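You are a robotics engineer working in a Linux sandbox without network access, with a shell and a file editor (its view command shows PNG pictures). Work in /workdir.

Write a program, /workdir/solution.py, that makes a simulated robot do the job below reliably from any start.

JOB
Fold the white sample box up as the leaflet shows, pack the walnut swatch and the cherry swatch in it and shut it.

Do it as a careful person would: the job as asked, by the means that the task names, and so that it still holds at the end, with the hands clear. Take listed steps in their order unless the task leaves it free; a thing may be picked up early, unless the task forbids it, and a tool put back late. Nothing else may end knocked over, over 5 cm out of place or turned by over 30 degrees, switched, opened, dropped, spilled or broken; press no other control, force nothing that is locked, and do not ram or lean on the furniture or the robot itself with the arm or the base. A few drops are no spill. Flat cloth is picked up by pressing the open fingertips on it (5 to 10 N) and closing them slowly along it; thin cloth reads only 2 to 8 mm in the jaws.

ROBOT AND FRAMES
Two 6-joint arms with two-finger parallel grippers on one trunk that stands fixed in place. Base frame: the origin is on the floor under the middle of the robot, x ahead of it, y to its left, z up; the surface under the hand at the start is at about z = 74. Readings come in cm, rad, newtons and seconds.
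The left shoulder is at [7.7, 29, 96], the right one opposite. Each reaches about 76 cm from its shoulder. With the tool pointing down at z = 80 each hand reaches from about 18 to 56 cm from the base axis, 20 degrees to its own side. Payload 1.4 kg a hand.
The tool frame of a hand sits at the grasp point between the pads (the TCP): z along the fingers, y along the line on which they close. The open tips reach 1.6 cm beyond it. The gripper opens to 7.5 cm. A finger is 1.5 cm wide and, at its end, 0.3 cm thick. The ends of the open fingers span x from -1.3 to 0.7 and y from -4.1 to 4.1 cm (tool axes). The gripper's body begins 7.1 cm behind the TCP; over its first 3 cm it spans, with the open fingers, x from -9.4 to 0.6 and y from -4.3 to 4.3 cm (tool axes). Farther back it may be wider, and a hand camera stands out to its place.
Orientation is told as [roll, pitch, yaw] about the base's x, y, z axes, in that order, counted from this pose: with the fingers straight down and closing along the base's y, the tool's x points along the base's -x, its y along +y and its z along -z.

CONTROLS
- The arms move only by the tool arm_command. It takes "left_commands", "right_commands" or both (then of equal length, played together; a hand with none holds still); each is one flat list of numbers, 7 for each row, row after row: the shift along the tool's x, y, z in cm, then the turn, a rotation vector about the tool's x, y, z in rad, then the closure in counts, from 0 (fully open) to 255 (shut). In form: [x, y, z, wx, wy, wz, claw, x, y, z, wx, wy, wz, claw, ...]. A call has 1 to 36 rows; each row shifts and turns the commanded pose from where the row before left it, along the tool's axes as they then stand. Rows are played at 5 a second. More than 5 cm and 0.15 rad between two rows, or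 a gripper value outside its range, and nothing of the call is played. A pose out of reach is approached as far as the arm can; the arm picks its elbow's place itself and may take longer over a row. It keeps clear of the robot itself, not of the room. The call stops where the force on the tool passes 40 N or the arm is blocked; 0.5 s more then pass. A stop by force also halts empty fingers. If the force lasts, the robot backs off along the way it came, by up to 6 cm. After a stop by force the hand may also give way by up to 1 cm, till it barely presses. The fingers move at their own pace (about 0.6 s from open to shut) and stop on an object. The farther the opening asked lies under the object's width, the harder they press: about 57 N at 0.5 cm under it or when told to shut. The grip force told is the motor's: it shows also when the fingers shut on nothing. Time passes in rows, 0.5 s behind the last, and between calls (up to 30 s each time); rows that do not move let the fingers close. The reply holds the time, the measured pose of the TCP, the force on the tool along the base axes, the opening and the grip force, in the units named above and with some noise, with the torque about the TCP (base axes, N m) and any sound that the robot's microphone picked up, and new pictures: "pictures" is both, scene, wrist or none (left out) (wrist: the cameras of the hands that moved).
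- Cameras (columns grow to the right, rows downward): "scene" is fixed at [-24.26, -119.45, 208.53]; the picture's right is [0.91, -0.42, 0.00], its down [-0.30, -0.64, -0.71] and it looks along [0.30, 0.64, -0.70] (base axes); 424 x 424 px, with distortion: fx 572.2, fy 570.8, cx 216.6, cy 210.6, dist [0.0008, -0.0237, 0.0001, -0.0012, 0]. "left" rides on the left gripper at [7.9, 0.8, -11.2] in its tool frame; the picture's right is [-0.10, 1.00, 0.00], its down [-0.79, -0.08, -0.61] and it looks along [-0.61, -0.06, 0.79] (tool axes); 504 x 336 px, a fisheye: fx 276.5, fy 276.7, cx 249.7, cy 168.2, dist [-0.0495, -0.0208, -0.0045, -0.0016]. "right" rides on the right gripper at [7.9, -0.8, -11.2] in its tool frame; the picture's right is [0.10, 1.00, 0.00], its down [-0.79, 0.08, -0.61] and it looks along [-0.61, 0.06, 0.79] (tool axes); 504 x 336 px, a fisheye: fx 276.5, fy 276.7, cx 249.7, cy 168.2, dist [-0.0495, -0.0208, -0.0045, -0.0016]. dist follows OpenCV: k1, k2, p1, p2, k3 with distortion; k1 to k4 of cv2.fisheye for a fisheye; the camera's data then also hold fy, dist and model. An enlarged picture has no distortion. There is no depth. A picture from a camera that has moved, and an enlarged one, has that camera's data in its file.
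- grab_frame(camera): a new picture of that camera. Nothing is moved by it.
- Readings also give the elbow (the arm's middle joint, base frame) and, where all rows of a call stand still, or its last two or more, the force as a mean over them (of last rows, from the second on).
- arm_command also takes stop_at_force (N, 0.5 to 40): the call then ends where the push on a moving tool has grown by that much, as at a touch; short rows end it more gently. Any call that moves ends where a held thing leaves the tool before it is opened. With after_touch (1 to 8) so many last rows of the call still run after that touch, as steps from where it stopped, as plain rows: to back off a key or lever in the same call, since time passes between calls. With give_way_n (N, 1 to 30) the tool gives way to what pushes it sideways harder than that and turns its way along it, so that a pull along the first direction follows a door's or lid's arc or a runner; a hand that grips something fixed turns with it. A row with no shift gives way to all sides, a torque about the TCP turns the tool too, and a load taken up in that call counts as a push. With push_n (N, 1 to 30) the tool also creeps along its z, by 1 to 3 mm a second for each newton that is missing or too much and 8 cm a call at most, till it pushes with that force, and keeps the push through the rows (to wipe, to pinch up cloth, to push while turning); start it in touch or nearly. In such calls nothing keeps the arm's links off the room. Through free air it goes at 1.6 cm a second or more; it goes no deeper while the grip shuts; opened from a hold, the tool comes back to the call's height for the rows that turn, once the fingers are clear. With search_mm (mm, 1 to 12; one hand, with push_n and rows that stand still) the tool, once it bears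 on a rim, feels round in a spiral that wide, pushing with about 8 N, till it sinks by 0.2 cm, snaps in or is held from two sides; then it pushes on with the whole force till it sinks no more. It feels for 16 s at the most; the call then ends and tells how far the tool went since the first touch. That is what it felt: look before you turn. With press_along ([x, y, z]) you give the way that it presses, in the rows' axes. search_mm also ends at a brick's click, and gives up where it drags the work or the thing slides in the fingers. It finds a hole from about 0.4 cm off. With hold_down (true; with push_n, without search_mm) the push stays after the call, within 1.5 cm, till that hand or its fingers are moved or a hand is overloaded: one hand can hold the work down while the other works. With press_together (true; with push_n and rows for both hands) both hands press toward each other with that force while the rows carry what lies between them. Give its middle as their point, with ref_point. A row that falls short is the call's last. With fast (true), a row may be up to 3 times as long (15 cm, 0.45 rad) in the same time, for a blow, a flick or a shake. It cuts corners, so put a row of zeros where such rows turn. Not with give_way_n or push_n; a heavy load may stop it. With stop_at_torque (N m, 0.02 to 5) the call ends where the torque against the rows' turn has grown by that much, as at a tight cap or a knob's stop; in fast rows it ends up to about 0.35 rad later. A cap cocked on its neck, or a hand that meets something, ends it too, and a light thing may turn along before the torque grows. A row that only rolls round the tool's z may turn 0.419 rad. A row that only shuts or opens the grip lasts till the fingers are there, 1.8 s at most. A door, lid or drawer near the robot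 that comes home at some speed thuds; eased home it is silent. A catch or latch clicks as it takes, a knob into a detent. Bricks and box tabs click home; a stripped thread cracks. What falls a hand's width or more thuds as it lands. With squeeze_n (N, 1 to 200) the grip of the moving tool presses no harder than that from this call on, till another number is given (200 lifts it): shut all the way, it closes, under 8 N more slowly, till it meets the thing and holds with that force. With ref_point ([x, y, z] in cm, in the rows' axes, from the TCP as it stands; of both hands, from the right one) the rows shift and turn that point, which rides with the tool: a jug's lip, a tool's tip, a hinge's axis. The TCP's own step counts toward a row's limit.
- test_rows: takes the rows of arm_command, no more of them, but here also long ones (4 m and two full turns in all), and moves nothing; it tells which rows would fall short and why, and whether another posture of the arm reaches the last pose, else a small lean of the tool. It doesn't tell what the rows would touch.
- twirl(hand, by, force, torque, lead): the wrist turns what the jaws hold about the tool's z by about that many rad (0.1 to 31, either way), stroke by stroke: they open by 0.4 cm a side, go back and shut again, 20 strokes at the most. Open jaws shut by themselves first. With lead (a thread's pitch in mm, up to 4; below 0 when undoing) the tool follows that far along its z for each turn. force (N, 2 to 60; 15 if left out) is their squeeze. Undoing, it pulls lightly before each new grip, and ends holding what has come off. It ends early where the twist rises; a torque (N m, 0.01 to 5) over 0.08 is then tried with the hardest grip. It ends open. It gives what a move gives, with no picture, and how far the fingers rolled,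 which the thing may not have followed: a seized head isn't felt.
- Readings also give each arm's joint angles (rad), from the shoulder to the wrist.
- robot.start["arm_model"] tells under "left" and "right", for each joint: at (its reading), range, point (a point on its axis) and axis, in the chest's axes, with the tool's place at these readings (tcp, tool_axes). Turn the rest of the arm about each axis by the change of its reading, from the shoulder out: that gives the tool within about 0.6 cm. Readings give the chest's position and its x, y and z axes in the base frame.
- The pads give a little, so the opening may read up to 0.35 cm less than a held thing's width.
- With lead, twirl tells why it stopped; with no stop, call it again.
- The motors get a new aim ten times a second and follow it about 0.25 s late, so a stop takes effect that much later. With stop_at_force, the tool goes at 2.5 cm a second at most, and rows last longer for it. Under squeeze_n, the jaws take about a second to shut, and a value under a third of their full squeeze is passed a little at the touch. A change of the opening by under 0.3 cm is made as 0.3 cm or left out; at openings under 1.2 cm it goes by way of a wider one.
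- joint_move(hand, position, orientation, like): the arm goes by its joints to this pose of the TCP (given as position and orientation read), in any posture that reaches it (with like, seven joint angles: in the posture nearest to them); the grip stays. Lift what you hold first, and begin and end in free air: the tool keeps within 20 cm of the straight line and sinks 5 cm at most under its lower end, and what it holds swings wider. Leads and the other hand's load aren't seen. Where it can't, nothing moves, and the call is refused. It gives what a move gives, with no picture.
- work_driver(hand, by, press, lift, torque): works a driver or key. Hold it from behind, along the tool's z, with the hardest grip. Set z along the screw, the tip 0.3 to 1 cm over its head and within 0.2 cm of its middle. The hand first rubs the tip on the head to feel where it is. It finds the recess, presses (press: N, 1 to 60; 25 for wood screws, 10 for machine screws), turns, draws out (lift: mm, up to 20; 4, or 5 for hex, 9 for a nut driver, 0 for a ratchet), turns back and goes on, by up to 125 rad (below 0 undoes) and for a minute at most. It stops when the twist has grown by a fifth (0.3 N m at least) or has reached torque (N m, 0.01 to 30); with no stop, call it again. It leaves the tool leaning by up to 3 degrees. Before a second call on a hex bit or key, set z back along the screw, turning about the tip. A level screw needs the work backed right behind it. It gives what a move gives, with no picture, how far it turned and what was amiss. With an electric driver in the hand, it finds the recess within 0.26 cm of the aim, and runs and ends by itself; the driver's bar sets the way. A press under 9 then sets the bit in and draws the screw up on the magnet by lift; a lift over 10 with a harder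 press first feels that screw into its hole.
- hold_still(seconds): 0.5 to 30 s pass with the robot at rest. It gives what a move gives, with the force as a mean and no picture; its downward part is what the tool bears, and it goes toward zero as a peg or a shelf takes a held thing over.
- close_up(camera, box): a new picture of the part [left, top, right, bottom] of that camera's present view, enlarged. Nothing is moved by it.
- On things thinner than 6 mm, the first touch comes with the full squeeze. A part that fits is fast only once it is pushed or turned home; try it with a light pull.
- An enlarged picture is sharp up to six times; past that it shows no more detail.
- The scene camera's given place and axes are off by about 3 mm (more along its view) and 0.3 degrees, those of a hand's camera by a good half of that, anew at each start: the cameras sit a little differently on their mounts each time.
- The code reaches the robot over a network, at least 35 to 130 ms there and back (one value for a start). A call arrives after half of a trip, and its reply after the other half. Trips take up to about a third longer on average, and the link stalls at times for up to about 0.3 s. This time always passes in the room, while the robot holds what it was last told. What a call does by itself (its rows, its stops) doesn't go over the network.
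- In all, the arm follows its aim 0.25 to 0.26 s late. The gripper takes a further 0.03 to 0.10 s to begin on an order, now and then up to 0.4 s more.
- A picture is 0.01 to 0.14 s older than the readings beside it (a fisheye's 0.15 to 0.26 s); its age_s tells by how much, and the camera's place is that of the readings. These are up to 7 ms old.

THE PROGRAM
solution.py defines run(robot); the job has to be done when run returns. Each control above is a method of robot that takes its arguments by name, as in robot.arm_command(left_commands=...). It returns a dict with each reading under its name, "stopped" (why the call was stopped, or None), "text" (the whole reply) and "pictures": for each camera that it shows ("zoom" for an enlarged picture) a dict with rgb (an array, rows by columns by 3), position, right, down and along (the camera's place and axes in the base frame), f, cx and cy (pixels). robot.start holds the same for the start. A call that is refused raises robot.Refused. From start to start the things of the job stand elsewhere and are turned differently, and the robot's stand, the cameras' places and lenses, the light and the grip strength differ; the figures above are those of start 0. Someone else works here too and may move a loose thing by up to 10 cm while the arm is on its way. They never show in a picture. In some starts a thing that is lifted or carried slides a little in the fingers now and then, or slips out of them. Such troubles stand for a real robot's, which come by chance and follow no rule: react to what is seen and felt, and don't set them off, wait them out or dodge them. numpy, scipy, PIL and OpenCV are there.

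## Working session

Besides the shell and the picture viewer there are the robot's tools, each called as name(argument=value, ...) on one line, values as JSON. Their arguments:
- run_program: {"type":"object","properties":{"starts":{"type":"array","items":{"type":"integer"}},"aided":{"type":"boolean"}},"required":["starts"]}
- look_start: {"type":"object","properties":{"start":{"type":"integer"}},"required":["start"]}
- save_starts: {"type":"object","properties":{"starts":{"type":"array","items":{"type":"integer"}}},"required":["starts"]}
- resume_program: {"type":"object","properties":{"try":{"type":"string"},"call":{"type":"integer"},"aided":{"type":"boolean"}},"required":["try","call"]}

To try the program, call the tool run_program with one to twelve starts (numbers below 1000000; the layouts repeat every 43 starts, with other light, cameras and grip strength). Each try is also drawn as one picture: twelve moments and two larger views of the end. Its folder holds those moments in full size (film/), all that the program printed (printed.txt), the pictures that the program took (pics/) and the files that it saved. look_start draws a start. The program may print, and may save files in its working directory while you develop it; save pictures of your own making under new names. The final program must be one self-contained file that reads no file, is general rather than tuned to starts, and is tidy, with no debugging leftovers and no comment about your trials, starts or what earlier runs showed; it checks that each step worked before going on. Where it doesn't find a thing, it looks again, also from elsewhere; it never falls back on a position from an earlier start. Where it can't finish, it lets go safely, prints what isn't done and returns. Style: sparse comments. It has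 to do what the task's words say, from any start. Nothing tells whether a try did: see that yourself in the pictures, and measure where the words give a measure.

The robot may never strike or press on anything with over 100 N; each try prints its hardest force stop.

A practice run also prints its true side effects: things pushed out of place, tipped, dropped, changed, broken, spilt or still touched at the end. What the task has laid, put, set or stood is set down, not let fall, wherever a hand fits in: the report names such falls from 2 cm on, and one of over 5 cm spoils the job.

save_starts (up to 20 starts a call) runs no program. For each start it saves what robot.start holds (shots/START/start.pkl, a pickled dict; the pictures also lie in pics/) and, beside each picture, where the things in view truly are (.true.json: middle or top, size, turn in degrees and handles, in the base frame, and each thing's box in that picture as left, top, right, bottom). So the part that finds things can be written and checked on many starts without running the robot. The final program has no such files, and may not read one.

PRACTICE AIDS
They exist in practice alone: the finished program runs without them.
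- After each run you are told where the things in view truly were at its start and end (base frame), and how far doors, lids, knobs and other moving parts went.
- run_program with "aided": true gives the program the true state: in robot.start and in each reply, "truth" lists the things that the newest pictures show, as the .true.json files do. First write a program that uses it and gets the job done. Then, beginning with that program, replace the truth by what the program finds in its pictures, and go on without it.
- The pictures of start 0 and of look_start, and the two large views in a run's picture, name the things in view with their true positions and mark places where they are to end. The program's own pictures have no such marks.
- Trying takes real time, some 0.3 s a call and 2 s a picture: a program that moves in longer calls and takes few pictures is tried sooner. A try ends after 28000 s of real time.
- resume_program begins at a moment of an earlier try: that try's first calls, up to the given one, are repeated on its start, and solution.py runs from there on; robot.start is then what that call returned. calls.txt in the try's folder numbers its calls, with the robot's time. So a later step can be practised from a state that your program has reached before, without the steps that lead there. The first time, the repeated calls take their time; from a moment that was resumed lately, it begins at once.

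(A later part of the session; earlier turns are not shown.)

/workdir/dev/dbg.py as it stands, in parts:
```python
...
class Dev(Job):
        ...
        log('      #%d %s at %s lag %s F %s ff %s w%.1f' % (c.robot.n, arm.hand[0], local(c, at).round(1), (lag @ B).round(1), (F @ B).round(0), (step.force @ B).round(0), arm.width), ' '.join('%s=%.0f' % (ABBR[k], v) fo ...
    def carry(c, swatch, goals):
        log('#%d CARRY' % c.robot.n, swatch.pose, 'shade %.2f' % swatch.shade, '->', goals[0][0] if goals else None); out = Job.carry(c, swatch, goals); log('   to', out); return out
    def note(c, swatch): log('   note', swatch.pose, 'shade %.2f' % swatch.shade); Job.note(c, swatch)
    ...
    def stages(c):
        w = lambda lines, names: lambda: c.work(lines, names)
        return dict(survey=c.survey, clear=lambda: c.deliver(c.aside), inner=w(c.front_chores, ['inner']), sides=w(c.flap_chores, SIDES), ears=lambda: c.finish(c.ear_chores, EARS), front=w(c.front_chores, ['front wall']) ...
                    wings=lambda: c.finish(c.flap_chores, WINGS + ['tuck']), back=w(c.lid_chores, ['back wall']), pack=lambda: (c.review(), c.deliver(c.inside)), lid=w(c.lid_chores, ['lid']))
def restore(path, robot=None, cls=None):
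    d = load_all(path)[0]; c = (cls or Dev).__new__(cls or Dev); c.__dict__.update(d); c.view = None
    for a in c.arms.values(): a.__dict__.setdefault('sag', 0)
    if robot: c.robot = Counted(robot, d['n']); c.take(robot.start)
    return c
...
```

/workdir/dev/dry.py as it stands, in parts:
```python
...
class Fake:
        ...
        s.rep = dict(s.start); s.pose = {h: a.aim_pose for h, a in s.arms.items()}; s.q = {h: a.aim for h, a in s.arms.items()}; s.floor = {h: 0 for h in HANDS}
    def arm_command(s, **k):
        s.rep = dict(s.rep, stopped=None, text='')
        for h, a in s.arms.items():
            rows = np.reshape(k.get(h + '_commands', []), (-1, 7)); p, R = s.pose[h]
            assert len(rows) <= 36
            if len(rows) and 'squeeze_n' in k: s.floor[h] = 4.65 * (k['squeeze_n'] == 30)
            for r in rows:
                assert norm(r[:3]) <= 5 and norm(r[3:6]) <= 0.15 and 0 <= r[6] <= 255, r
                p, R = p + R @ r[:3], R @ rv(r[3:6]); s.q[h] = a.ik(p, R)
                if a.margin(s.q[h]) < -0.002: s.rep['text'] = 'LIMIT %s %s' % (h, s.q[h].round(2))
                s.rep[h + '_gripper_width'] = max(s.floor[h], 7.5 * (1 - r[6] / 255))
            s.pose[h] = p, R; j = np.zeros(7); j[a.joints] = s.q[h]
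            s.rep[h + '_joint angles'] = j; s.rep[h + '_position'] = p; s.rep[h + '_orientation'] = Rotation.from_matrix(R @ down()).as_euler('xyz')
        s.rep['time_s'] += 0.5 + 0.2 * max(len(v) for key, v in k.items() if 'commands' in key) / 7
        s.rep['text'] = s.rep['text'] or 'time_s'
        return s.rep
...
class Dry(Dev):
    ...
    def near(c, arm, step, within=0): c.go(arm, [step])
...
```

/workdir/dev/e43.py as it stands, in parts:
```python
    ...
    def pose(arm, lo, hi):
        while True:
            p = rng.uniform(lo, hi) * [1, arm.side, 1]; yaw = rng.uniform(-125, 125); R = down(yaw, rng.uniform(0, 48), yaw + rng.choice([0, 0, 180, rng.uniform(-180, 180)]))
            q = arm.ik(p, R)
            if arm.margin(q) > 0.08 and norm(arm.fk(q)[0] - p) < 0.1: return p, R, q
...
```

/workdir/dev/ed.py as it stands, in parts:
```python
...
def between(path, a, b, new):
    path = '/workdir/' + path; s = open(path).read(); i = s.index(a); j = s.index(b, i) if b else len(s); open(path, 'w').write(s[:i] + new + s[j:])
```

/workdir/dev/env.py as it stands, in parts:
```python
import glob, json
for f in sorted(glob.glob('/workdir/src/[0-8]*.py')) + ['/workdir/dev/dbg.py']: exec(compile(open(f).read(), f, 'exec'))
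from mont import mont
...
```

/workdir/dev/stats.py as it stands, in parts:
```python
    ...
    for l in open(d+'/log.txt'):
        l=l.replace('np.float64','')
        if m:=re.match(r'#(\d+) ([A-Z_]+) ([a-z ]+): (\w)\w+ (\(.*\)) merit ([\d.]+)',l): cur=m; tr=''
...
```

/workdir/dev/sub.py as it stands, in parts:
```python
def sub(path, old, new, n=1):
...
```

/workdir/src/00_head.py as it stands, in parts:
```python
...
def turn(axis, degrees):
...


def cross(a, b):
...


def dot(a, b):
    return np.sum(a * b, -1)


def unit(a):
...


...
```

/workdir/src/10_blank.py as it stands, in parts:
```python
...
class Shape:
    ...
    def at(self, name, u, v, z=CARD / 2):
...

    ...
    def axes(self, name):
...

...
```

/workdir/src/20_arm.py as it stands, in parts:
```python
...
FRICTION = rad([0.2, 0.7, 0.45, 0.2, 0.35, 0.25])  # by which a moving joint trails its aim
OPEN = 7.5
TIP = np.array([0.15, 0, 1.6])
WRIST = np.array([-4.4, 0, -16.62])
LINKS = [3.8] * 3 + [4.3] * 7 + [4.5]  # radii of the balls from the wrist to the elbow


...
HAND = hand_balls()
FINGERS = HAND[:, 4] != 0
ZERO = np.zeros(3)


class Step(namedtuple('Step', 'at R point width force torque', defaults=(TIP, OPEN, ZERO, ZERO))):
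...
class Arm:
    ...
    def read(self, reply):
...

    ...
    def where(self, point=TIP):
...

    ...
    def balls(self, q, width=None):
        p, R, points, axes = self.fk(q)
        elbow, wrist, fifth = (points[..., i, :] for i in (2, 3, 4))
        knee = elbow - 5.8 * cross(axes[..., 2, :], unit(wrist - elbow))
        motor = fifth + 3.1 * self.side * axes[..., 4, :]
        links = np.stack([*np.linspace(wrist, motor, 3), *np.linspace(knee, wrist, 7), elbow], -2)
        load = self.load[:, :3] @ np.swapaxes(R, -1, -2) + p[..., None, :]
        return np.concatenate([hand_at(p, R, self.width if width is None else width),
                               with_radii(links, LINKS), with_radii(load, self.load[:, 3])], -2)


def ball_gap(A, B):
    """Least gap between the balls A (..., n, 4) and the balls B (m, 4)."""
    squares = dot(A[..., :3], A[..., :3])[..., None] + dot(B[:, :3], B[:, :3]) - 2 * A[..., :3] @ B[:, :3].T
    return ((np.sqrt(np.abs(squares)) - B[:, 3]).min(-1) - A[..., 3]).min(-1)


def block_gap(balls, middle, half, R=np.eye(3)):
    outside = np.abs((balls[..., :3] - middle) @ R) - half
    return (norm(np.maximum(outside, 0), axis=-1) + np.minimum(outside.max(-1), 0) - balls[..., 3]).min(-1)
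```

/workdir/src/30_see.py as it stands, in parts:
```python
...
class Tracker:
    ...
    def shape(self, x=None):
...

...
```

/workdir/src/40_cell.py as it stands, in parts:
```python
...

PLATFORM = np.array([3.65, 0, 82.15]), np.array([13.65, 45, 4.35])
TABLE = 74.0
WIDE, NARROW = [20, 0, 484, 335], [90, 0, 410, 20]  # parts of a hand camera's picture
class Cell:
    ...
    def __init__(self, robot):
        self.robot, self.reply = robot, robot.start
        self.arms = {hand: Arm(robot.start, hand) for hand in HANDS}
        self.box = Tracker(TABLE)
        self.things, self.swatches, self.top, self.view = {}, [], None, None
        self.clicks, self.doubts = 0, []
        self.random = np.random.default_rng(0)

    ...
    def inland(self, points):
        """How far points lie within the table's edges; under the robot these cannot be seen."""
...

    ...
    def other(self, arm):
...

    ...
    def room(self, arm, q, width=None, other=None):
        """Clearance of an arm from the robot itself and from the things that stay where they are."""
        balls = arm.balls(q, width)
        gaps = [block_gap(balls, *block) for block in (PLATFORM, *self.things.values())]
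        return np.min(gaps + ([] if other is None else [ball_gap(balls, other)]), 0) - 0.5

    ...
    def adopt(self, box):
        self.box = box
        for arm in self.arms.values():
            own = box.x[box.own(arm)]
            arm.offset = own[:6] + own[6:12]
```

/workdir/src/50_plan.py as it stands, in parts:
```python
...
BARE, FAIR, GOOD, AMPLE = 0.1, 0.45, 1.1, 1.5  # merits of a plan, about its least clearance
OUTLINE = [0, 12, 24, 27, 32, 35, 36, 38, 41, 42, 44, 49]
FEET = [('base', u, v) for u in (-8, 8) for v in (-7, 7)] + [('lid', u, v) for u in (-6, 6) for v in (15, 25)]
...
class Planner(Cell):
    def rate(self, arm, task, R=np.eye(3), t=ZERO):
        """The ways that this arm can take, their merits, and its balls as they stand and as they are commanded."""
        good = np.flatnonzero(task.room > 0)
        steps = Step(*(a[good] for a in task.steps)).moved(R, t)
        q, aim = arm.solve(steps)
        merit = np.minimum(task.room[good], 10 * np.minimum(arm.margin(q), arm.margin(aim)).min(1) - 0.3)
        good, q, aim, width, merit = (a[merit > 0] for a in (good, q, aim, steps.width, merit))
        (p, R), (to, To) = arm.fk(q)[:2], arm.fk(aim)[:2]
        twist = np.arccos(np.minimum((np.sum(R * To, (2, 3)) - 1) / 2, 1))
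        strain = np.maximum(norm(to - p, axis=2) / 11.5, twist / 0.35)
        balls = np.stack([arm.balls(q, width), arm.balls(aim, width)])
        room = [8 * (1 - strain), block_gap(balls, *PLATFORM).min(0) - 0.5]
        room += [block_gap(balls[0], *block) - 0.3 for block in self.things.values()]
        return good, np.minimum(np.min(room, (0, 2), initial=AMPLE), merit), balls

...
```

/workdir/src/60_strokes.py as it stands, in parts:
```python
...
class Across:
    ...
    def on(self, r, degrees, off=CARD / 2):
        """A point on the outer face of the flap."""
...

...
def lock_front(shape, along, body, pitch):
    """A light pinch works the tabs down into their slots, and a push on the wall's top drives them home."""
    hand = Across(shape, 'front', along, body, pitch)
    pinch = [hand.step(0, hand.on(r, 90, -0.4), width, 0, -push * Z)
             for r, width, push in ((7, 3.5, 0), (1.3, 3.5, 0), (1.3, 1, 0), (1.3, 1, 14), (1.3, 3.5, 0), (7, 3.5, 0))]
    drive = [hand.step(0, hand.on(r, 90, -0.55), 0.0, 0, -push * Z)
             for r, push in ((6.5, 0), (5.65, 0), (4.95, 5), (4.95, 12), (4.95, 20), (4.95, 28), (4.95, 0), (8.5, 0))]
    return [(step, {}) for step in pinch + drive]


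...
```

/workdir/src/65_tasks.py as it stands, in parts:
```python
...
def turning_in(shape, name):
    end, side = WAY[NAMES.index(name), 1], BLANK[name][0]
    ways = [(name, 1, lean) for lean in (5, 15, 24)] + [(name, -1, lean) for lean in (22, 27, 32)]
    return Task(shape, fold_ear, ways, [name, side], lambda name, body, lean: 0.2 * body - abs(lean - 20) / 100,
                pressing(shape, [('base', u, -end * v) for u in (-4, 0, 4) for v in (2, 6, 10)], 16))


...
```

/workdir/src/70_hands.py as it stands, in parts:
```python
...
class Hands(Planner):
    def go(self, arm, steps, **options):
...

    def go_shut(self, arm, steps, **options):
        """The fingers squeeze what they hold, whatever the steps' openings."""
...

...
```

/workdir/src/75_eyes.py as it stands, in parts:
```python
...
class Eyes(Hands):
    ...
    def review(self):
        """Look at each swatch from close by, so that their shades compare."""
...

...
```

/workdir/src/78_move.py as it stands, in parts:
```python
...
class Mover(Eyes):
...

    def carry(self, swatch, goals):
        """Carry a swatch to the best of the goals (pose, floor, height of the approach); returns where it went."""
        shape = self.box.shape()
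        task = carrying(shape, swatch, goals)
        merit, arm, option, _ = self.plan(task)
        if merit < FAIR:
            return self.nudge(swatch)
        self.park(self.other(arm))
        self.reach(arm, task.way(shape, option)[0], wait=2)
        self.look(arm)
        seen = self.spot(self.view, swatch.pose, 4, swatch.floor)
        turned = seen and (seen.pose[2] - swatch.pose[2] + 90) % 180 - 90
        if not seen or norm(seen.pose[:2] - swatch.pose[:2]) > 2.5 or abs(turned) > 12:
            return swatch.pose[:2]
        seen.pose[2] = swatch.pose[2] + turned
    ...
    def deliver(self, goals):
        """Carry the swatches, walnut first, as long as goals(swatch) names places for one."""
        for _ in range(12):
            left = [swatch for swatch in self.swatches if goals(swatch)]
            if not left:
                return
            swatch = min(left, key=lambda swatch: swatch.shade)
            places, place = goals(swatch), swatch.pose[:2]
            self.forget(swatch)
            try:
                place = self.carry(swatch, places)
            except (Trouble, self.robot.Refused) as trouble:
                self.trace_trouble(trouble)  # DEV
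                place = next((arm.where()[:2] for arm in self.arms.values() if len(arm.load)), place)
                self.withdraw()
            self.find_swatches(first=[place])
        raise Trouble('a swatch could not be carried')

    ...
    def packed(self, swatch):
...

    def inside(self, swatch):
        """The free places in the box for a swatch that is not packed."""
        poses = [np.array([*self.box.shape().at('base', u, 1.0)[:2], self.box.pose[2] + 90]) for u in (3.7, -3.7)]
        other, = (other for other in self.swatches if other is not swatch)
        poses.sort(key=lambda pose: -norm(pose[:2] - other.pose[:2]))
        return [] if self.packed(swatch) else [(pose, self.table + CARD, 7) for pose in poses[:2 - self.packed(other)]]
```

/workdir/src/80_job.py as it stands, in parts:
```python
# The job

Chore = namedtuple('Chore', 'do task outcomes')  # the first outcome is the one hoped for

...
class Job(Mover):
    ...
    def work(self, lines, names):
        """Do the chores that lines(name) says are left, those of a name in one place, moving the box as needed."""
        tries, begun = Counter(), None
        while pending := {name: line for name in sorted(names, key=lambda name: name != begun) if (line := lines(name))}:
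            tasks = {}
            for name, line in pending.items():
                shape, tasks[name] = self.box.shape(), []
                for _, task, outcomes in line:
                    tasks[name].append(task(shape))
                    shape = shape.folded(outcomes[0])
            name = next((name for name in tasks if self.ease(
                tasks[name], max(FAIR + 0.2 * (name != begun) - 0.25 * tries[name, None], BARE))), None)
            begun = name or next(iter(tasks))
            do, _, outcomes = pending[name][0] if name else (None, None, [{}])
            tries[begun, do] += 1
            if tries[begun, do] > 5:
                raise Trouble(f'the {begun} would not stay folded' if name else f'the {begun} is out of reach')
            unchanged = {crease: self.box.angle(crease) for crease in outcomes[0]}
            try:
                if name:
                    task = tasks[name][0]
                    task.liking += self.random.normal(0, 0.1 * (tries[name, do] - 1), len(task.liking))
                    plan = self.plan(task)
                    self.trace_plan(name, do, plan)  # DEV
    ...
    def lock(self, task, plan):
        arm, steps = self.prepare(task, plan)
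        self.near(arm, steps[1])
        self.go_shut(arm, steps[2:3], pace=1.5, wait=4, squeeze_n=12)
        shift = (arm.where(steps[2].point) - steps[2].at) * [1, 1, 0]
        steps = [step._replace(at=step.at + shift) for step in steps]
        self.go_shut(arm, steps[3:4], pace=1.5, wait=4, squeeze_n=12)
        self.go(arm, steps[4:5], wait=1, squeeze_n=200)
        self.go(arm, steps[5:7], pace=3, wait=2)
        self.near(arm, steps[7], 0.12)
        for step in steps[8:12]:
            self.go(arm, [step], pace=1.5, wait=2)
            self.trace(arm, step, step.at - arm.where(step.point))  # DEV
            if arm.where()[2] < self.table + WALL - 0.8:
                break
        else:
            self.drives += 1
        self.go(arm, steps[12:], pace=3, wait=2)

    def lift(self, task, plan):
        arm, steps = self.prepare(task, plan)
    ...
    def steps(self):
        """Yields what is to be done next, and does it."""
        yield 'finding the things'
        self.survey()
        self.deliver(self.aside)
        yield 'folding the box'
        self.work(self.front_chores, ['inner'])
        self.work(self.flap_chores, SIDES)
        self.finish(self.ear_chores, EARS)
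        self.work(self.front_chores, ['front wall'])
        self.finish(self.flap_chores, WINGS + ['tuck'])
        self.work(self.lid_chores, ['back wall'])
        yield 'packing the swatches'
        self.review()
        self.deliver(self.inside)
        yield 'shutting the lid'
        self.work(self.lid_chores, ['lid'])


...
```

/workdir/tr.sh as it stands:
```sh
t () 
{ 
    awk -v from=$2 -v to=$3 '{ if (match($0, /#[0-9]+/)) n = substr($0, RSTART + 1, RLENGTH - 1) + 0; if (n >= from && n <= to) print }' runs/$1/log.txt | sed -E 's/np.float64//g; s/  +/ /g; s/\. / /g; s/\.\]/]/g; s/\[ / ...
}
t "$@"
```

```bash
cd /workdir; for r in "23 415 470" "25 441 470" ; do set -- $r; bash tr.sh 071_start$1 $2 $3 150 | grep -v 'look\|^#[0-9]* = ' | sed 's/arm_command //; s/; the commanded.*//' | cut -c1-128 | awk '/MOVE|PINCH_UP/{exit} {print}' | head -32; echo; done; grep -c click runs/071_*/log.txt | tr '\n' ' ' | sed 's/runs.071_start//g; s/.log.txt//g'
```

```text
 #415 r at [0.4 -4.4 4.2] lag [-0.4 -0.2 -1.1] F [-1 3 -8] ff [0 1 -5] w4.2 inner=32 front=81 NFE=92 FFE=91 FS=90 (38.8, 9.7, -5
 #416 r at [0.3 -4.5 3 ] lag [-0.3 -0.7 -0.6] F [-1 2 -6] ff [0 2 -4] w3.6 inner=30 top=97 front=90 NFE=91 FFE=90 (38.8, 9.7, -5
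 !! #417 stopped in row 1 (right hand): the held thing left the tool
 !! #418 stopped in row 2 (right hand): the held thing left the tool
 !! #419 stopped in row 1 (right hand): the held thing left the tool
 #421 r at [0.3 -8.3 0.2] lag [-0.3 0 1.3] F [-1 1 -7] ff [0 2 -9] w3.5 inner=50 front=88 NFE=90 (38.8, 9.4, -5.0)
 #422 r at [0.3 -8.2 0.3] lag [-0.3 -0.1 0 ] F [0 1 -10] ff [0 2 -12] w3.4 (38.8, 9.4, -5.0)
 #423 r at [0.2 -8.3 0.4] lag [-0.2 0 0.1] F [0 1 0] ff [0 2 0] w3.4 inner=51 (38.8, 9.4, -5.0)
 #436 NARROW front [89 79 100] true [90 80 99] eye [-9 -7 28] 466/31 424/179* 455/348* 424/363*
#436 LOCK front wall: left (0, -1, 0) merit 1.50 help None
 #440 l at [0 -7.7 1.6] lag [0 0 -0.2] F [0 0 -3] ff [0 0 0] w3.5 inner=99 top=80 front=90 (38.8, 9.4, -5.0)
 #441 l at [0 -7.7 1.3] lag [0 0 0.1] F [0 0 -2] ff [0 0 0] w3.5 (38.8, 9.4, -5.0)
 !! #443 heard: click, click
 #446 l at [0 -7.6 6.1] lag [-0.1 0.1 -0.3] F [0 0 -3] ff [0 0 0] w0.0 (38.8, 9.9, -5.0)
 #447 l at [-0.4 -7.3 5.5] lag [0.3 -0.1 0.3] F [0 0 -2] ff [0 0 0] w0.0 (38.8, 9.9, -5.0)
 #448 l at [0 -7.6 5.8] lag [-0.1 0.2 0 ] F [1 0 1] ff [0 0 0] w0.0 (38.8, 9.9, -5.0)
 #449 l at [-0.2 -7.4 5.5] lag [0.1 0 0.3] F [0 0 1] ff [0 0 0] w0.0 (38.8, 9.9, -5.0)
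 #450 l at [-0.1 -7.4 5.4] lag [0 -0.1 -0.3] F [0 0 -7] ff [0 0 -5] w0.0 (38.8, 9.9, -5.0)
 #451 l at [-0.1 -7.4 5.4] lag [0 0 -0.3] F [0 0 -13] ff [0 0 -12] w0.0 (38.8, 9.9, -5.0)
 #452 l at [-0.1 -7.4 5.4] lag [0 -0.1 -0.3] F [0 0 -21] ff [0 0 -20] w0.0 (38.8, 9.9, -5.0)
 #453 l at [-0.3 -7.3 5.3] lag [0.2 -0.2 -0.2] F [0 0 -29] ff [0 0 -28] w0.0 (38.8, 9.9, -5.0)
 #457 NARROW front [89 88 91] true [90 80 99] eye [-9 -6 28] 447/17 445/17 411/199*
== wings (real 1202 s, cpu 99 s)

 #441 NARROW front [89 79 100] true [90 77 102] eye [-9 -6 27] 447/14 406/163* 451/372* 387/361*
#441 LOCK front wall: right (0, -1, 14) merit 1.47 help None
 #444 r at [-0.1 -8.2 1.6] lag [0.1 0.4 -0.2] F [0 0 -2] ff [0 0 0] w3.5 front=90 top=77 inner=102 (36.7, 1.4, 2.0)
 #445 r at [0 -7.8 1.2] lag [0 0 0.3] F [0 0 0] ff [0 0 0] w3.5 (36.7, 1.4, 2.0)
 #446 r at [0 -7.7 1.2] lag [0 -0.1 0.3] F [0 0 2] ff [0 0 0] w3.5 (36.7, 1.4, 2.0)
 #447 r at [0.2 -7.6 1.8] lag [-0.2 -0.1 -0.3] F [0 0 0] ff [0 0 0] w3.5 (36.7, 1.4, 2.0)
 #452 r at [-0.5 -7.4 6 ] lag [0.3 -0.2 -0.2] F [0 0 -3] ff [0 0 0] w0.0 top=79 inner=100 (36.6, 1.1, 2.0)
 #453 r at [-0.4 -7.5 5.6] lag [0.2 -0.1 0.2] F [0 0 -0] ff [0 0 0] w0.0 (36.6, 1.1, 2.0)
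 #454 r at [-0.1 -7.6 5.6] lag [-0.1 0 0.2] F [0 0 3] ff [0 0 0] w0.0 (36.6, 1.1, 2.0)
 #455 r at [-0.4 -7.8 5.6] lag [0.2 0.2 0.2] F [0 0 4] ff [0 0 0] w0.0 (36.6, 1.1, 2.0)
 !! #456 heard: click, click
 #456 r at [-0.6 -8 4.9] lag [0.3 0.4 0.2] F [0 0 -5] ff [0 0 -5] w0.0 top=81 inner=98 (36.6, 1.1, 2.0)
 #457 r at [-0.6 -7.8 5 ] lag [0.4 0.2 0.1] F [0 0 -9] ff [0 0 -12] w0.0 (36.6, 1.1, 2.0)
 #458 r at [-0.4 -7.9 5 ] lag [0.2 0.3 0.1] F [0 0 -17] ff [0 0 -20] w0.0 top=87 inner=92 (36.6, 1.1, 2.0)
 #459 r at [-0.6 -7.9 4.8] lag [0.4 0.3 0.3] F [0 0 -25] ff [0 0 -28] w0.0 top=95 inner=84 (36.6, 1.1, 2.0)
 #463 NARROW front [88 88 91] true [89 95 84] eye [-2 -4 30] 276/9 273/12 248/134*
== wings (real 1335 s, cpu 180 s)

18:1 19:1 20:1 21:1 22:1 23:1 24:0 25:1 26:1 27:1 28:1 29:1 
```

```bash
cd /workdir; grep -H -B3 "swatch was missed\|no free way\|does not give" runs/071_*/log.txt | sed -E 's/runs.071_start//; s/.log.txt//; s/np.float64//g; s/ t=[0-9]+ .*//; s/  +/ /g' | cut -c1-150; grep -c NUDGE runs/071_*/log.txt | tr '\n' ' ' | sed 's/runs.071_start//g; s/.log.txt//g'; grep -c 'CARRY \[' runs/071_*/log.txt | tr '\n' ' ' | sed 's/runs.071_start//g; s/.log.txt//g'
```

```text
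20- #361 r at [-6.4 -9.7 1.8] lag [ 0.3 -0.7 -0.4] F [ 0. 0. -0.] ff [1. 1. 0.] w4.4 NFE=64 (41.7, 6.5, -17.0)
20- #362 r at [-5.9 -8.7 1.6] lag [ 0.6 0.7 -0.2] F [ 1. 2. -3.] ff [-0. 2. 0.] w3.5 NS=92 NFE=89 (41.7, 6.5, -17.0)
20- #363 r at [-6.5 -9.2 1.4] lag [ 0.7 3.4 -0. ] F [ 0. 6. -7.] ff [-1. 1. 0.] w3.6 NFE=94 (41.7, 6.6, -17.0)
20:#363 TROUBLE Trouble('the card does not give way')
--
21- #126 slide [ 0.59 -0.05 0. ] 7
21- #129 look l 181/11 err(0.2 1.0 3) 
21- #130 l at [ 5.2 -10.2 0.9] lag [-0.2 -0.1 0.1] F [-0. -0. -2.] ff [0. 0. 0.] w0.0 (32.4, 8.9, 35.0)
21:#131 TROUBLE Trouble('no free way for the right arm')
--
25- #12 spot [ 37.08 -29. 72.48] 0.97 ('wal', [36.2, -29.2, 74.8], -106.0, 0)
25- #13 r at [ 8. -34.4 2.7] lag [ 0.3 0. -0.1] F [ 0. -1. -3.] ff [0. 0. 0.] w7.2 (24.9, 4.5, 5.0)
25- #14 r at [ 8.5 -34.4 2.5] lag [-0.1 -0. 0.1] F [ 0. 0. -1.] ff [0. 0. 0.] w7.2 (24.9, 4.5, 5.0)
25:#16 TROUBLE Trouble('a swatch was missed')
--
28- #12 look r 193/1 err(0.6 0.1 1) 
28- #12 spot [34.15 -9.1 0.58] 0.97 ('wal', [33.5, -9.3, 74.8], 2.0, 0)
28- #13 r at [ -3.4 -32.9 2.5] lag [0.2 0.1 0. ] F [-1. 0. -2.] ff [0. 0. 0.] w7.2 (38.7, 23.4, -4.0)
28:#15 TROUBLE Trouble('a swatch was missed')
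18:0 19:0 20:0 21:10 22:0 23:0 24:0 25:0 26:0 27:0 28:11 29:1 18:4 19:4 20:5 21:13 22:4 23:5 24:0 25:5 26:4 27:4 28:16 29:5 
```

```bash
cd /workdir; python3 - TURN_EAR '071_*' < dev/stats.py 2>&1 | tail -1 | cut -c1-600; python3 - CARRY_OVER '071_*' '068_*' < dev/stats.py 2>&1 | tail -1 | tr ')' '\n' | tr -d '\n' | sed "s/('/\n/g" | grep -a "^wing" | sed -E "s/', '\(/ /" | cut -c1-60 | tr '\n' ' ' | cut -c1-1500
```

```text
   good: Counter({('ear', '(-1,27)'): 13, ('ear', '(-1,22)'): 12, ('ear', '(-1,32)'): 7, ('ear', '(1,15)'): 6, ('ear', '(1,24)'): 6})
wing 24.5,1,28,(12,32': 6,  wing 19.3,1,28,(24,24': 4,  wing 24.5,-1,-14,(24,24': 4,  wing 24.5,1,0,(12,32': 3,  wing 22.8,1,28,(12,32': 2,  wing 19.3,-1,0,(12,32': 2,  wing 21,1,28,(24,24': 2,  wing 24.5,-1,-14,(12,12': 2,  wing 22.8,-1,-28,(12,12': 1,  wing 19.3,1,14,(12,32': 1,  wing 22.8,1,14,(12,32': 1,  wing 19.3,1,0,(12,32': 1,  wing 21,-1,-14,(12,12': 1,  wing 19.3,1,14,(24,24': 1,  wing 21,-1,0,(12,12': 1,  wing 22.8,-1,-14,(24,24': 1,  wing 19.3,1,28,(12,32': 1,  wing 24.5,1,14,(12,32': 1,  wing 19.3,1,28,(12,12': 1,  wing 24.5,-1,0,(24,24': 1,  
```

```bash
cd /workdir; cat > /tmp/e.py <<'E'
exec(open('/workdir/dev/ed.py').read())
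f='src/20_arm.py'
sub(f, "LINKS = [3.8] * 3 + [4.3] * 7 + [4.5]  # radii of the balls from the wrist to the elbow\n",
 "LINKS = np.r_[[3.8] * 3, np.repeat(np.linspace(4.4, 5.2, 6)[1:], 2), np.linspace(5.5, 4, 6)]  # radii, from the wrist on\n")
sub(f, "FINGERS = HAND[:, 4] != 0\n", """FINGERS = HAND[:, 4] != 0
CORNERS = [0, 12, 24, 27, 32, 35, 36, 38, 41]
UPPER_ARM = len(HAND) + len(LINKS) - np.arange(1, 7)
""")
between(f, "        elbow, wrist, fifth = (points", "        load = self.load", """        shoulder, elbow, wrist, fifth = (points[..., i, :] for i in (1, 2, 3, 4))
        knee, wide = elbow - 5.8 * cross(axes[..., 2, :], unit(wrist - elbow)), 3.6 * axes[..., 2, :]
        motor = fifth + 3.1 * self.side * axes[..., 4, :]
        forearm = [wrist + f * (knee + side * wide - wrist) for f in np.linspace(0.2, 1, 5) for side in (1, -1)]
        links = np.stack([*np.linspace(wrist, motor, 3), *forearm, *np.linspace(elbow, shoulder, 6)], -2)
""")
between(f, "def ball_gap(A, B):", "def block_gap", '''def ball_gap(A, B):
    """Least gap between the balls A (..., n, 4) and the balls B (..., m, 4)."""
    a, b = A[..., :3], B[..., :3]
    squares = dot(a, a)[..., None] + dot(b, b)[..., None, :] - 2 * a @ np.swapaxes(b, -1, -2)
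    return ((np.sqrt(np.abs(squares)) - B[..., None, :, 3]).min(-1) - A[..., 3]).min(-1)


def own_gap(balls):
    """Gap between an arm and the robot's platform, and between its hand and its upper arm."""
    return np.minimum(block_gap(balls, *PLATFORM), ball_gap(balls[..., CORNERS, :], balls[..., UPPER_ARM, :]) - 0.7)


''')
sub(f, "OPEN = 7.5\n", "PLATFORM = np.array([3.65, 0, 82.15]), np.array([13.65, 45, 4.35])  # middle and half size\nOPEN = 7.5\n")
f='src/40_cell.py'
sub(f, "PLATFORM = np.array([3.65, 0, 82.15]), np.array([13.65, 45, 4.35])\n", "")
sub(f, "        gaps = [block_gap(balls, *block) for block in (PLATFORM, *self.things.values())]\n",
       "        gaps = [own_gap(balls), *(block_gap(balls, *block) for block in self.things.values())]\n")
f='src/50_plan.py'
sub(f, "OUTLINE = [0, 12, 24, 27, 32, 35, 36, 38, 41, 42, 44, 49]", "OUTLINE = CORNERS + [42, 44, 49, 50, 53, 54, 55, 57]")
sub(f, "block_gap(balls, *PLATFORM).min(0) - 0.5]", "own_gap(balls).min(0) - 0.5]")
f='src/65_tasks.py'
sub(f, "(22, 27, 32)", "(26, 30, 34)")
f='src/60_strokes.py'
between(f, "    pinch = [hand.step(0, hand.on(r, 90, -0.4)", "    drive = [", """    pinch = [hand.step(0, hand.on(r, 90, -0.4), width, 0, -push * Z) for r, width, push in
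             ((7, 3.5, 0), (1.3, 3.5, 0), (1.3, 1, 0), (1.3, 1, 14), (1.3, 1, 1), (1.3, 3.5, 1), (7, 3.5, 0))]
""")
sub(f, "hand.on(r, 90, -0.55)", "hand.on(r, 90, -0.6)")
f='src/80_job.py'
between(f, "        self.go_shut(arm, steps[2:3], pace=1.5, wait=4, squeeze_n=12)", "            self.go(arm, [step], pace=1.5, wait=2)", """        for i in (2, 3, 4):
            self.go_shut(arm, steps[i:i + 1], pace=1.5, wait=4, squeeze_n=12)
            shift = (arm.where(steps[i].point) - steps[i].at) * [1, 1, 0]
            steps = [step._replace(at=step.at + shift) for step in steps]
        self.go(arm, steps[5:6], wait=1, squeeze_n=200)
        self.go(arm, steps[6:8], pace=3, wait=2)
        self.near(arm, steps[8], 0.12)
        for step in steps[9:13]:
""")
sub(f, "        self.go(arm, steps[12:], pace=3, wait=2)\n\n    def lift", "        self.go(arm, steps[13:], pace=3, wait=2)\n\n    def lift")
f='src/78_move.py'
sub(f, "    def carry(self, swatch, goals):", "    def carry(self, swatch, goals, least):")
sub(f, "        if merit < FAIR:\n            return self.nudge", "        if merit < least:\n            return self.nudge")
sub(f, "        for _ in range(12):\n            left =", "        for attempt in range(12):\n            left =")
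sub(f, "self.carry(swatch, places)", "self.carry(swatch, places, max(FAIR - 0.07 * attempt, BARE))")
between(f, "        poses = [np.array([*self.box.shape().at('base', u, 1.0)", "\n\n# The job" if False else "        return [] if self.packed(swatch)", """        shape, (other,) = self.box.shape(), (other for other in self.swatches if other is not swatch)
        taken = (other.pose[:2] - shape.t[0, :2]) @ shape.R[0, :2, 0]
        places = -np.sign(taken) * np.array([3.9, 4.3, 3.5]) if self.packed(other) else (3.9, -3.9)
        poses = [np.array([*shape.at('base', u, 1.0)[:2], self.box.pose[2] + 90]) for u in places]
""")
sub(f, "for pose in poses[:2 - self.packed(other)]]", "for pose in poses]")
sub('dev/dbg.py', "def carry(c, swatch, goals):", "def carry(c, swatch, goals, least):")
sub('dev/dbg.py', "Job.carry(c, swatch, goals)", "Job.carry(c, swatch, goals, least)")
E
python3 /tmp/e.py; tail -12 src/78_move.py; grep -n "PLATFORM" src/*.py | cut -c1-140; cat dev/dry.py | head -60
```

```text
        u, v, _ = ((swatch_border(swatch.pose, 0) - shape.t[0]) @ shape.R[0]).T
        return np.abs(u).max() < 9 and -6.8 < v.min() and v.max() < 8.4

    def inside(self, swatch):
        """The free places in the box for a swatch that is not packed."""
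        shape, (other,) = self.box.shape(), (other for other in self.swatches if other is not swatch)
        taken = (other.pose[:2] - shape.t[0, :2]) @ shape.R[0, :2, 0]
        places = -np.sign(taken) * np.array([3.9, 4.3, 3.5]) if self.packed(other) else (3.9, -3.9)
        poses = [np.array([*shape.at('base', u, 1.0)[:2], self.box.pose[2] + 90]) for u in places]
        return [] if self.packed(swatch) else [(pose, self.table + CARD, 7) for pose in poses]


src/20_arm.py:6:PLATFORM = np.array([3.65, 0, 82.15]), np.array([13.65, 45, 4.35])  # middle and half size
src/20_arm.py:168:    return np.minimum(block_gap(balls, *PLATFORM), ball_gap(balls[..., CORNERS, :], balls[..., UPPER_ARM, :]) - 0.7)
src/50_plan.py:93:        return min(self.inland(feet).min(), *(block_gap(rim, *block) for block in (PLATFORM, *self.things.values())))
# kinematic dry run with perfect sight:  python3 - START... < dev/dry.py   (logs in /tmp/dry/START/log.txt)
exec(open('dev/env.py').read())
FRICTION = 0 * FRICTION; GEO = pickle.load(open('dev/geo.pkl', 'rb'))
class Fake:
    class Refused(Exception): pass
    def __init__(s, n):
        s.start = pickle.load(open(f'/workdir/shots/{n}/start.pkl', 'rb')); s.arms = {h: Arm(s.start, h) for h in HANDS}
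        s.rep = dict(s.start); s.pose = {h: a.aim_pose for h, a in s.arms.items()}; s.q = {h: a.aim for h, a in s.arms.items()}; s.floor = {h: 0 for h in HANDS}
    def arm_command(s, **k):
        s.rep = dict(s.rep, stopped=None, text='')
        for h, a in s.arms.items():
            rows = np.reshape(k.get(h + '_commands', []), (-1, 7)); p, R = s.pose[h]
            assert len(rows) <= 36
            if len(rows) and 'squeeze_n' in k: s.floor[h] = 4.65 * (k['squeeze_n'] == 30)
            for r in rows:
                assert norm(r[:3]) <= 5 and norm(r[3:6]) <= 0.15 and 0 <= r[6] <= 255, r
                p, R = p + R @ r[:3], R @ rv(r[3:6]); s.q[h] = a.ik(p, R)
                if a.margin(s.q[h]) < -0.002: s.rep['text'] = 'LIMIT %s %s' % (h, s.q[h].round(2))
                s.rep[h + '_gripper_width'] = max(s.floor[h], 7.5 * (1 - r[6] / 255))
            s.pose[h] = p, R; j = np.zeros(7); j[a.joints] = s.q[h]
            s.rep[h + '_joint angles'] = j; s.rep[h + '_position'] = p; s.rep[h + '_orientation'] = Rotation.from_matrix(R @ down()).as_euler('xyz')
        s.rep['time_s'] += 0.5 + 0.2 * max(len(v) for key, v in k.items() if 'commands' in key) / 7
        s.rep['text'] = s.rep['text'] or 'time_s'
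        return s.rep
    def joint_move(s, **k): return s.rep
class Dry(Dev):
    verbose = 0; dump = True
    def route(c, arm, goal, width, k):
        t = time.time(); p = Dev.route(c, arm, goal, width, k)
        if p is None or time.time() - t > 2: log('   ROUTE', p and len(p), '%.1f s' % (time.time() - t)); open('route.pkl', 'wb').write(dumps((c, arm, goal, width)))
        return p
    def survey(c):
        T = truths(c.n0); t = T['white sample box']; g = GEO[c.n0]; c.box.put([*t['centre'][:2], t['yaw']], 0.3, 1)
        c.things['leaflet'] = leaflet_block(g['leaflet'] if c.n0 != 28 else [62, 12, 0], 74)
        sw = [t for k, t in T.items() if 'swatch' in k]; right = min([-42] + [t['centre'][1] - 8 for t in sw])
        c.top = borders([(g['near'], right), (90, right), (90, 60), (g['near'], 60)])
        for t in sw: c.note(Swatch(np.array([*t['centre'][:2], t['yaw']], float), 74, 'cherry' in t['name']))
        assert len(sw) == 2
    def follow(c, strokes, gain=0.7, pace=2.5, tries=1):
        Dev.follow(c, strokes, 0, pace)
        for a, s in strokes.items(): a.dragged = s[-1] if a.holding else None
    def near(c, arm, step, within=0): c.go(arm, [step])
    def let_go(c, *arms):
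        for a in arms:
            if a.holding: c.go(a, [(getattr(a, 'dragged', None) or a.holding).raised(0)]); a.dragged = None
        Dev.let_go(c, *arms)
    def look(c, arm, folds={}, reach=13):
        box = deepcopy(c.box); box.expect(folds, 1); box.found, box.missed = 200, 0; c.box = box; return box
    def inspect(c, *guesses):
        names = list(guesses[0]); c.box.expect(guesses[0], 1); shape = c.box.shape(); c.doubts = [{k: g[k] for k in names} for g in guesses]
        middle = np.mean([shape.at(name, *np.mean(BLANK[name][3][0], 0)) for name in names], 0); tried = []
        if not c.peer(0.75 * middle + 0.25 * shape.t[0], tried, names): log('NO GAZE')
        else: log('      eye', local(c, tried[-1]).round(), len(tried))
        c.doubts = []
    def spot(c, view, pose, reach, floor): return Swatch(np.array(pose, float), floor, c.last.shade)
    def forget(c, s): c.last = s; Dev.forget(c, s)
    def find_swatches(c, views=(), first=()):
        if len(c.swatches) < 2: c.note(Swatch(np.array([*first[0], c.last.pose[2]]), 74, c.last.shade))
    def lock(c, task, plan): Dev.lock(c, task, plan); c.clicks = 2; c.drives = 1
    def slide(c, way, angle):
```

```bash
cd /workdir; cat > /tmp/e.py <<'E'
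exec(open('/workdir/dev/ed.py').read())
f='src/50_plan.py'
sub(f, "        return min(self.inland(feet).min(), *(block_gap(rim, *block) for block in (PLATFORM, *self.things.values())))",
"""        blocks = [PLATFORM] + [block for thing, block in self.things.items() if thing not in self.contents]
        return min(self.inland(feet).min(), *(block_gap(rim, *block) for block in blocks))""")
sub('src/40_cell.py', "self.things, self.swatches, self.top, self.view = {}, [], None, None", "self.things, self.swatches, self.contents, self.top, self.view = {}, [], {}, None, None")
sub('src/40_cell.py', """        self.box = box
""", """        self.box = box
        for swatch, place in self.contents.items():
            swatch.pose = box.pose + turn(Z, box.pose[2]) @ place
            self.things[swatch] = swatch.block
""")
f='src/80_job.py'
sub(f, "        self.review()\n        self.deliver(self.inside)\n", "        self.pack()\n")
sub(f, "tries, begun = Counter(), None", "tries, begun, do = Counter(), None, None")
sub(f, "            begun = name or next(iter(tasks))\n", """            if name and pending[name][0].do == do and tries[name, do] == 3:
                name = None
            begun = name or next(iter(tasks))
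""")
sub(f, "tries[begun, do] > 5", "tries[begun, do] > 7")
open('src/78_move.py','a').write('@@')
sub('src/78_move.py', "for pose in poses]\n\n\n@@", """for pose in poses]

    def pack(self):
        self.review()
        self.deliver(self.inside)
        self.contents = {swatch: (swatch.pose - self.box.pose) @ turn(Z, self.box.pose[2]) for swatch in self.swatches}


""")
sub('dev/dbg.py', "pack=lambda: (c.review(), c.deliver(c.inside))", "pack=c.pack")
sub('dev/dbg.py', "c.__dict__.update(d); c.view = None", "c.contents = {}; c.__dict__.update(d); c.view = None")
E
python3 /tmp/e.py; sed -n '60,$p' dev/dry.py; ls shots | tr '\n' ' '
export OMP_NUM_THREADS=1 OPENBLAS_NUM_THREADS=1; (python3 - 19 38 3 30 32 34 36 < dev/dry.py > /tmp/d1.txt 2>&1 &); (python3 - 25 9 11 31 33 35 37 39 < dev/dry.py > /tmp/d2.txt 2>&1 &) ; sleep 420; cat /tmp/d1.txt /tmp/d2.txt | cut -c1-250
```

```text
    def slide(c, way, angle):
        before = c.box.pose; draggers = c.draggers; got = []
        c.draggers = lambda *a: got.append(draggers(*a)) or got[0]
        try: arm = Dev.slide(c, way, angle)
        finally: del c.draggers
        b = np.array([s[0].at for s in got[0].values()]); a = np.array([s[-1].at for s in got[0].values()]); w = (bearing(a[-1] - a[0]) - bearing(b[-1] - b[0]) + 180) % 360 - 180
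        c.box.put(c.random.normal([*(a.mean(0) + turn(Z, w) @ ([*before[:2], 74] - b.mean(0)))[:2], before[2] + 0.72 * w], [0.5, 0.6, 1.2]), 0.3, 1); log('     ', len(b), 'hands ->', c.box.pose); return arm
for n in map(int, sys.argv[1:]):
    os.makedirs(f'/tmp/dry/{n}', exist_ok=True); os.chdir(f'/tmp/dry/{n}'); open('log.txt', 'w').close(); t0 = time.time()
    c = Dry(Counted(Fake(n))); c.n0 = n; print(n, end=' ')
    try: drive(c, last=os.environ.get('LAST', 'lid'))
    except Trouble as e: print('park', e)
    L = open('log.txt').read()
    print('   sim %.0f s, real %.0f s;' % (c.reply['time_s'], time.time() - t0), *['%s %d' % (k, L.count(k)) for k in ('MOVE', 'slide', 'CARRY [', 'NUDGE', 'TROUBLE', 'LIMIT', 'NO GAZE')], flush=True)
0 1 10 11 12 13 14 15 16 17 18 19 2 20 21 22 23 24 25 26 27 28 29 3 30 31 32 33 34 35 36 37 38 39 4 5 6 7 8 9 19 finished
   sim 877 s, real 158 s; MOVE 8 slide 15 CARRY [ 4 NUDGE 0 TROUBLE 0 LIMIT 1 NO GAZE 0
38 Traceback (most recent call last):
  File "<stdin>", line 70, in <module>
  File "/workdir/dev/dbg.py", line 112, in drive
    for k in names[names.index(first):names.index(last) + 1]: log('== %s (real %.0f s, cpu %.0f s)' % (k, time.time() - t0, time.process_time())); S[k]()
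                                                                                                                                                   ~~~~^^
  File "/workdir/dev/dbg.py", line 101, in <lambda>
    w = lambda lines, names: lambda: c.work(lines, names)
                                     ~~~~~~^^^^^^^^^^^^^^
  File "/workdir/src/80_job.py", line 43, in work
    self.relocate(list(tasks.values()))
    ~~~~~~~~~~~~~^^^^^^^^^^^^^^^^^^^^^^
  File "/workdir/src/78_move.py", line 73, in relocate
    self.locate(self.slide(np.array([x, y, 0]), angle))
                ~~~~~~~~~~^^^^^^^^^^^^^^^^^^^^^^^^^^^^
  File "<stdin>", line 63, in slide
  File "/workdir/dev/dbg.py", line 99, in slide
    def slide(c, way, angle): log('  #%d slide' % c.robot.n, way, '%.0f' % angle); return Job.slide(c, way, angle)
                                                                                          ~~~~~~~~~^^^^^^^^^^^^^^^
  File "/workdir/src/78_move.py", line 50, in slide
    self.hold(arm, steps[0])
    ~~~~~~~~~^^^^^^^^^^^^^^^
  File "/workdir/src/78_move.py", line 6, in hold
    self.reach(arm, step.raised(2.5), wait=2)
    ~~~~~~~~~~^^^^^^^^^^^^^^^^^^^^^^^^^^^^^^^
  File "/workdir/src/70_hands.py", line 27, in reach
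    self.travel(arm, q, None if len(arm.load) else step.width, wait)
    ~~~~~~~~~~~^^^^^^^^^^^^^^^^^^^^^^^^^^^^^^^^^^^^^^^^^^^^^^^^^^^^^
  File "/workdir/src/40_cell.py", line 167, in travel
    if path := self.route(arm, goal, arm.width if width is None else width, caution):
               ~~~~~~~~~~^^^^^^^^^^^^^^^^^^^^^^^^^^^^^^^^^^^^^^^^^^^^^^^^^^^^^^^^^^^
  File "<stdin>", line 30, in route
  File "/workdir/dev/dbg.py", line 30, in dumps
    def dumps(o): b = io.BytesIO(); Pk(b).dump(o); return b.getvalue()
                                    ~~~~~~~~~~^^^
AttributeError: Can't get local object 'Dry.slide.<locals>.<lambda>'
25 finished
   sim 816 s, real 229 s; MOVE 5 slide 10 CARRY [ 4 NUDGE 0 TROUBLE 0 LIMIT 0 NO GAZE 0
9 finished
   sim 723 s, real 90 s; MOVE 5 slide 7 CARRY [ 3 NUDGE 0 TROUBLE 0 LIMIT 0 NO GAZE 0
```

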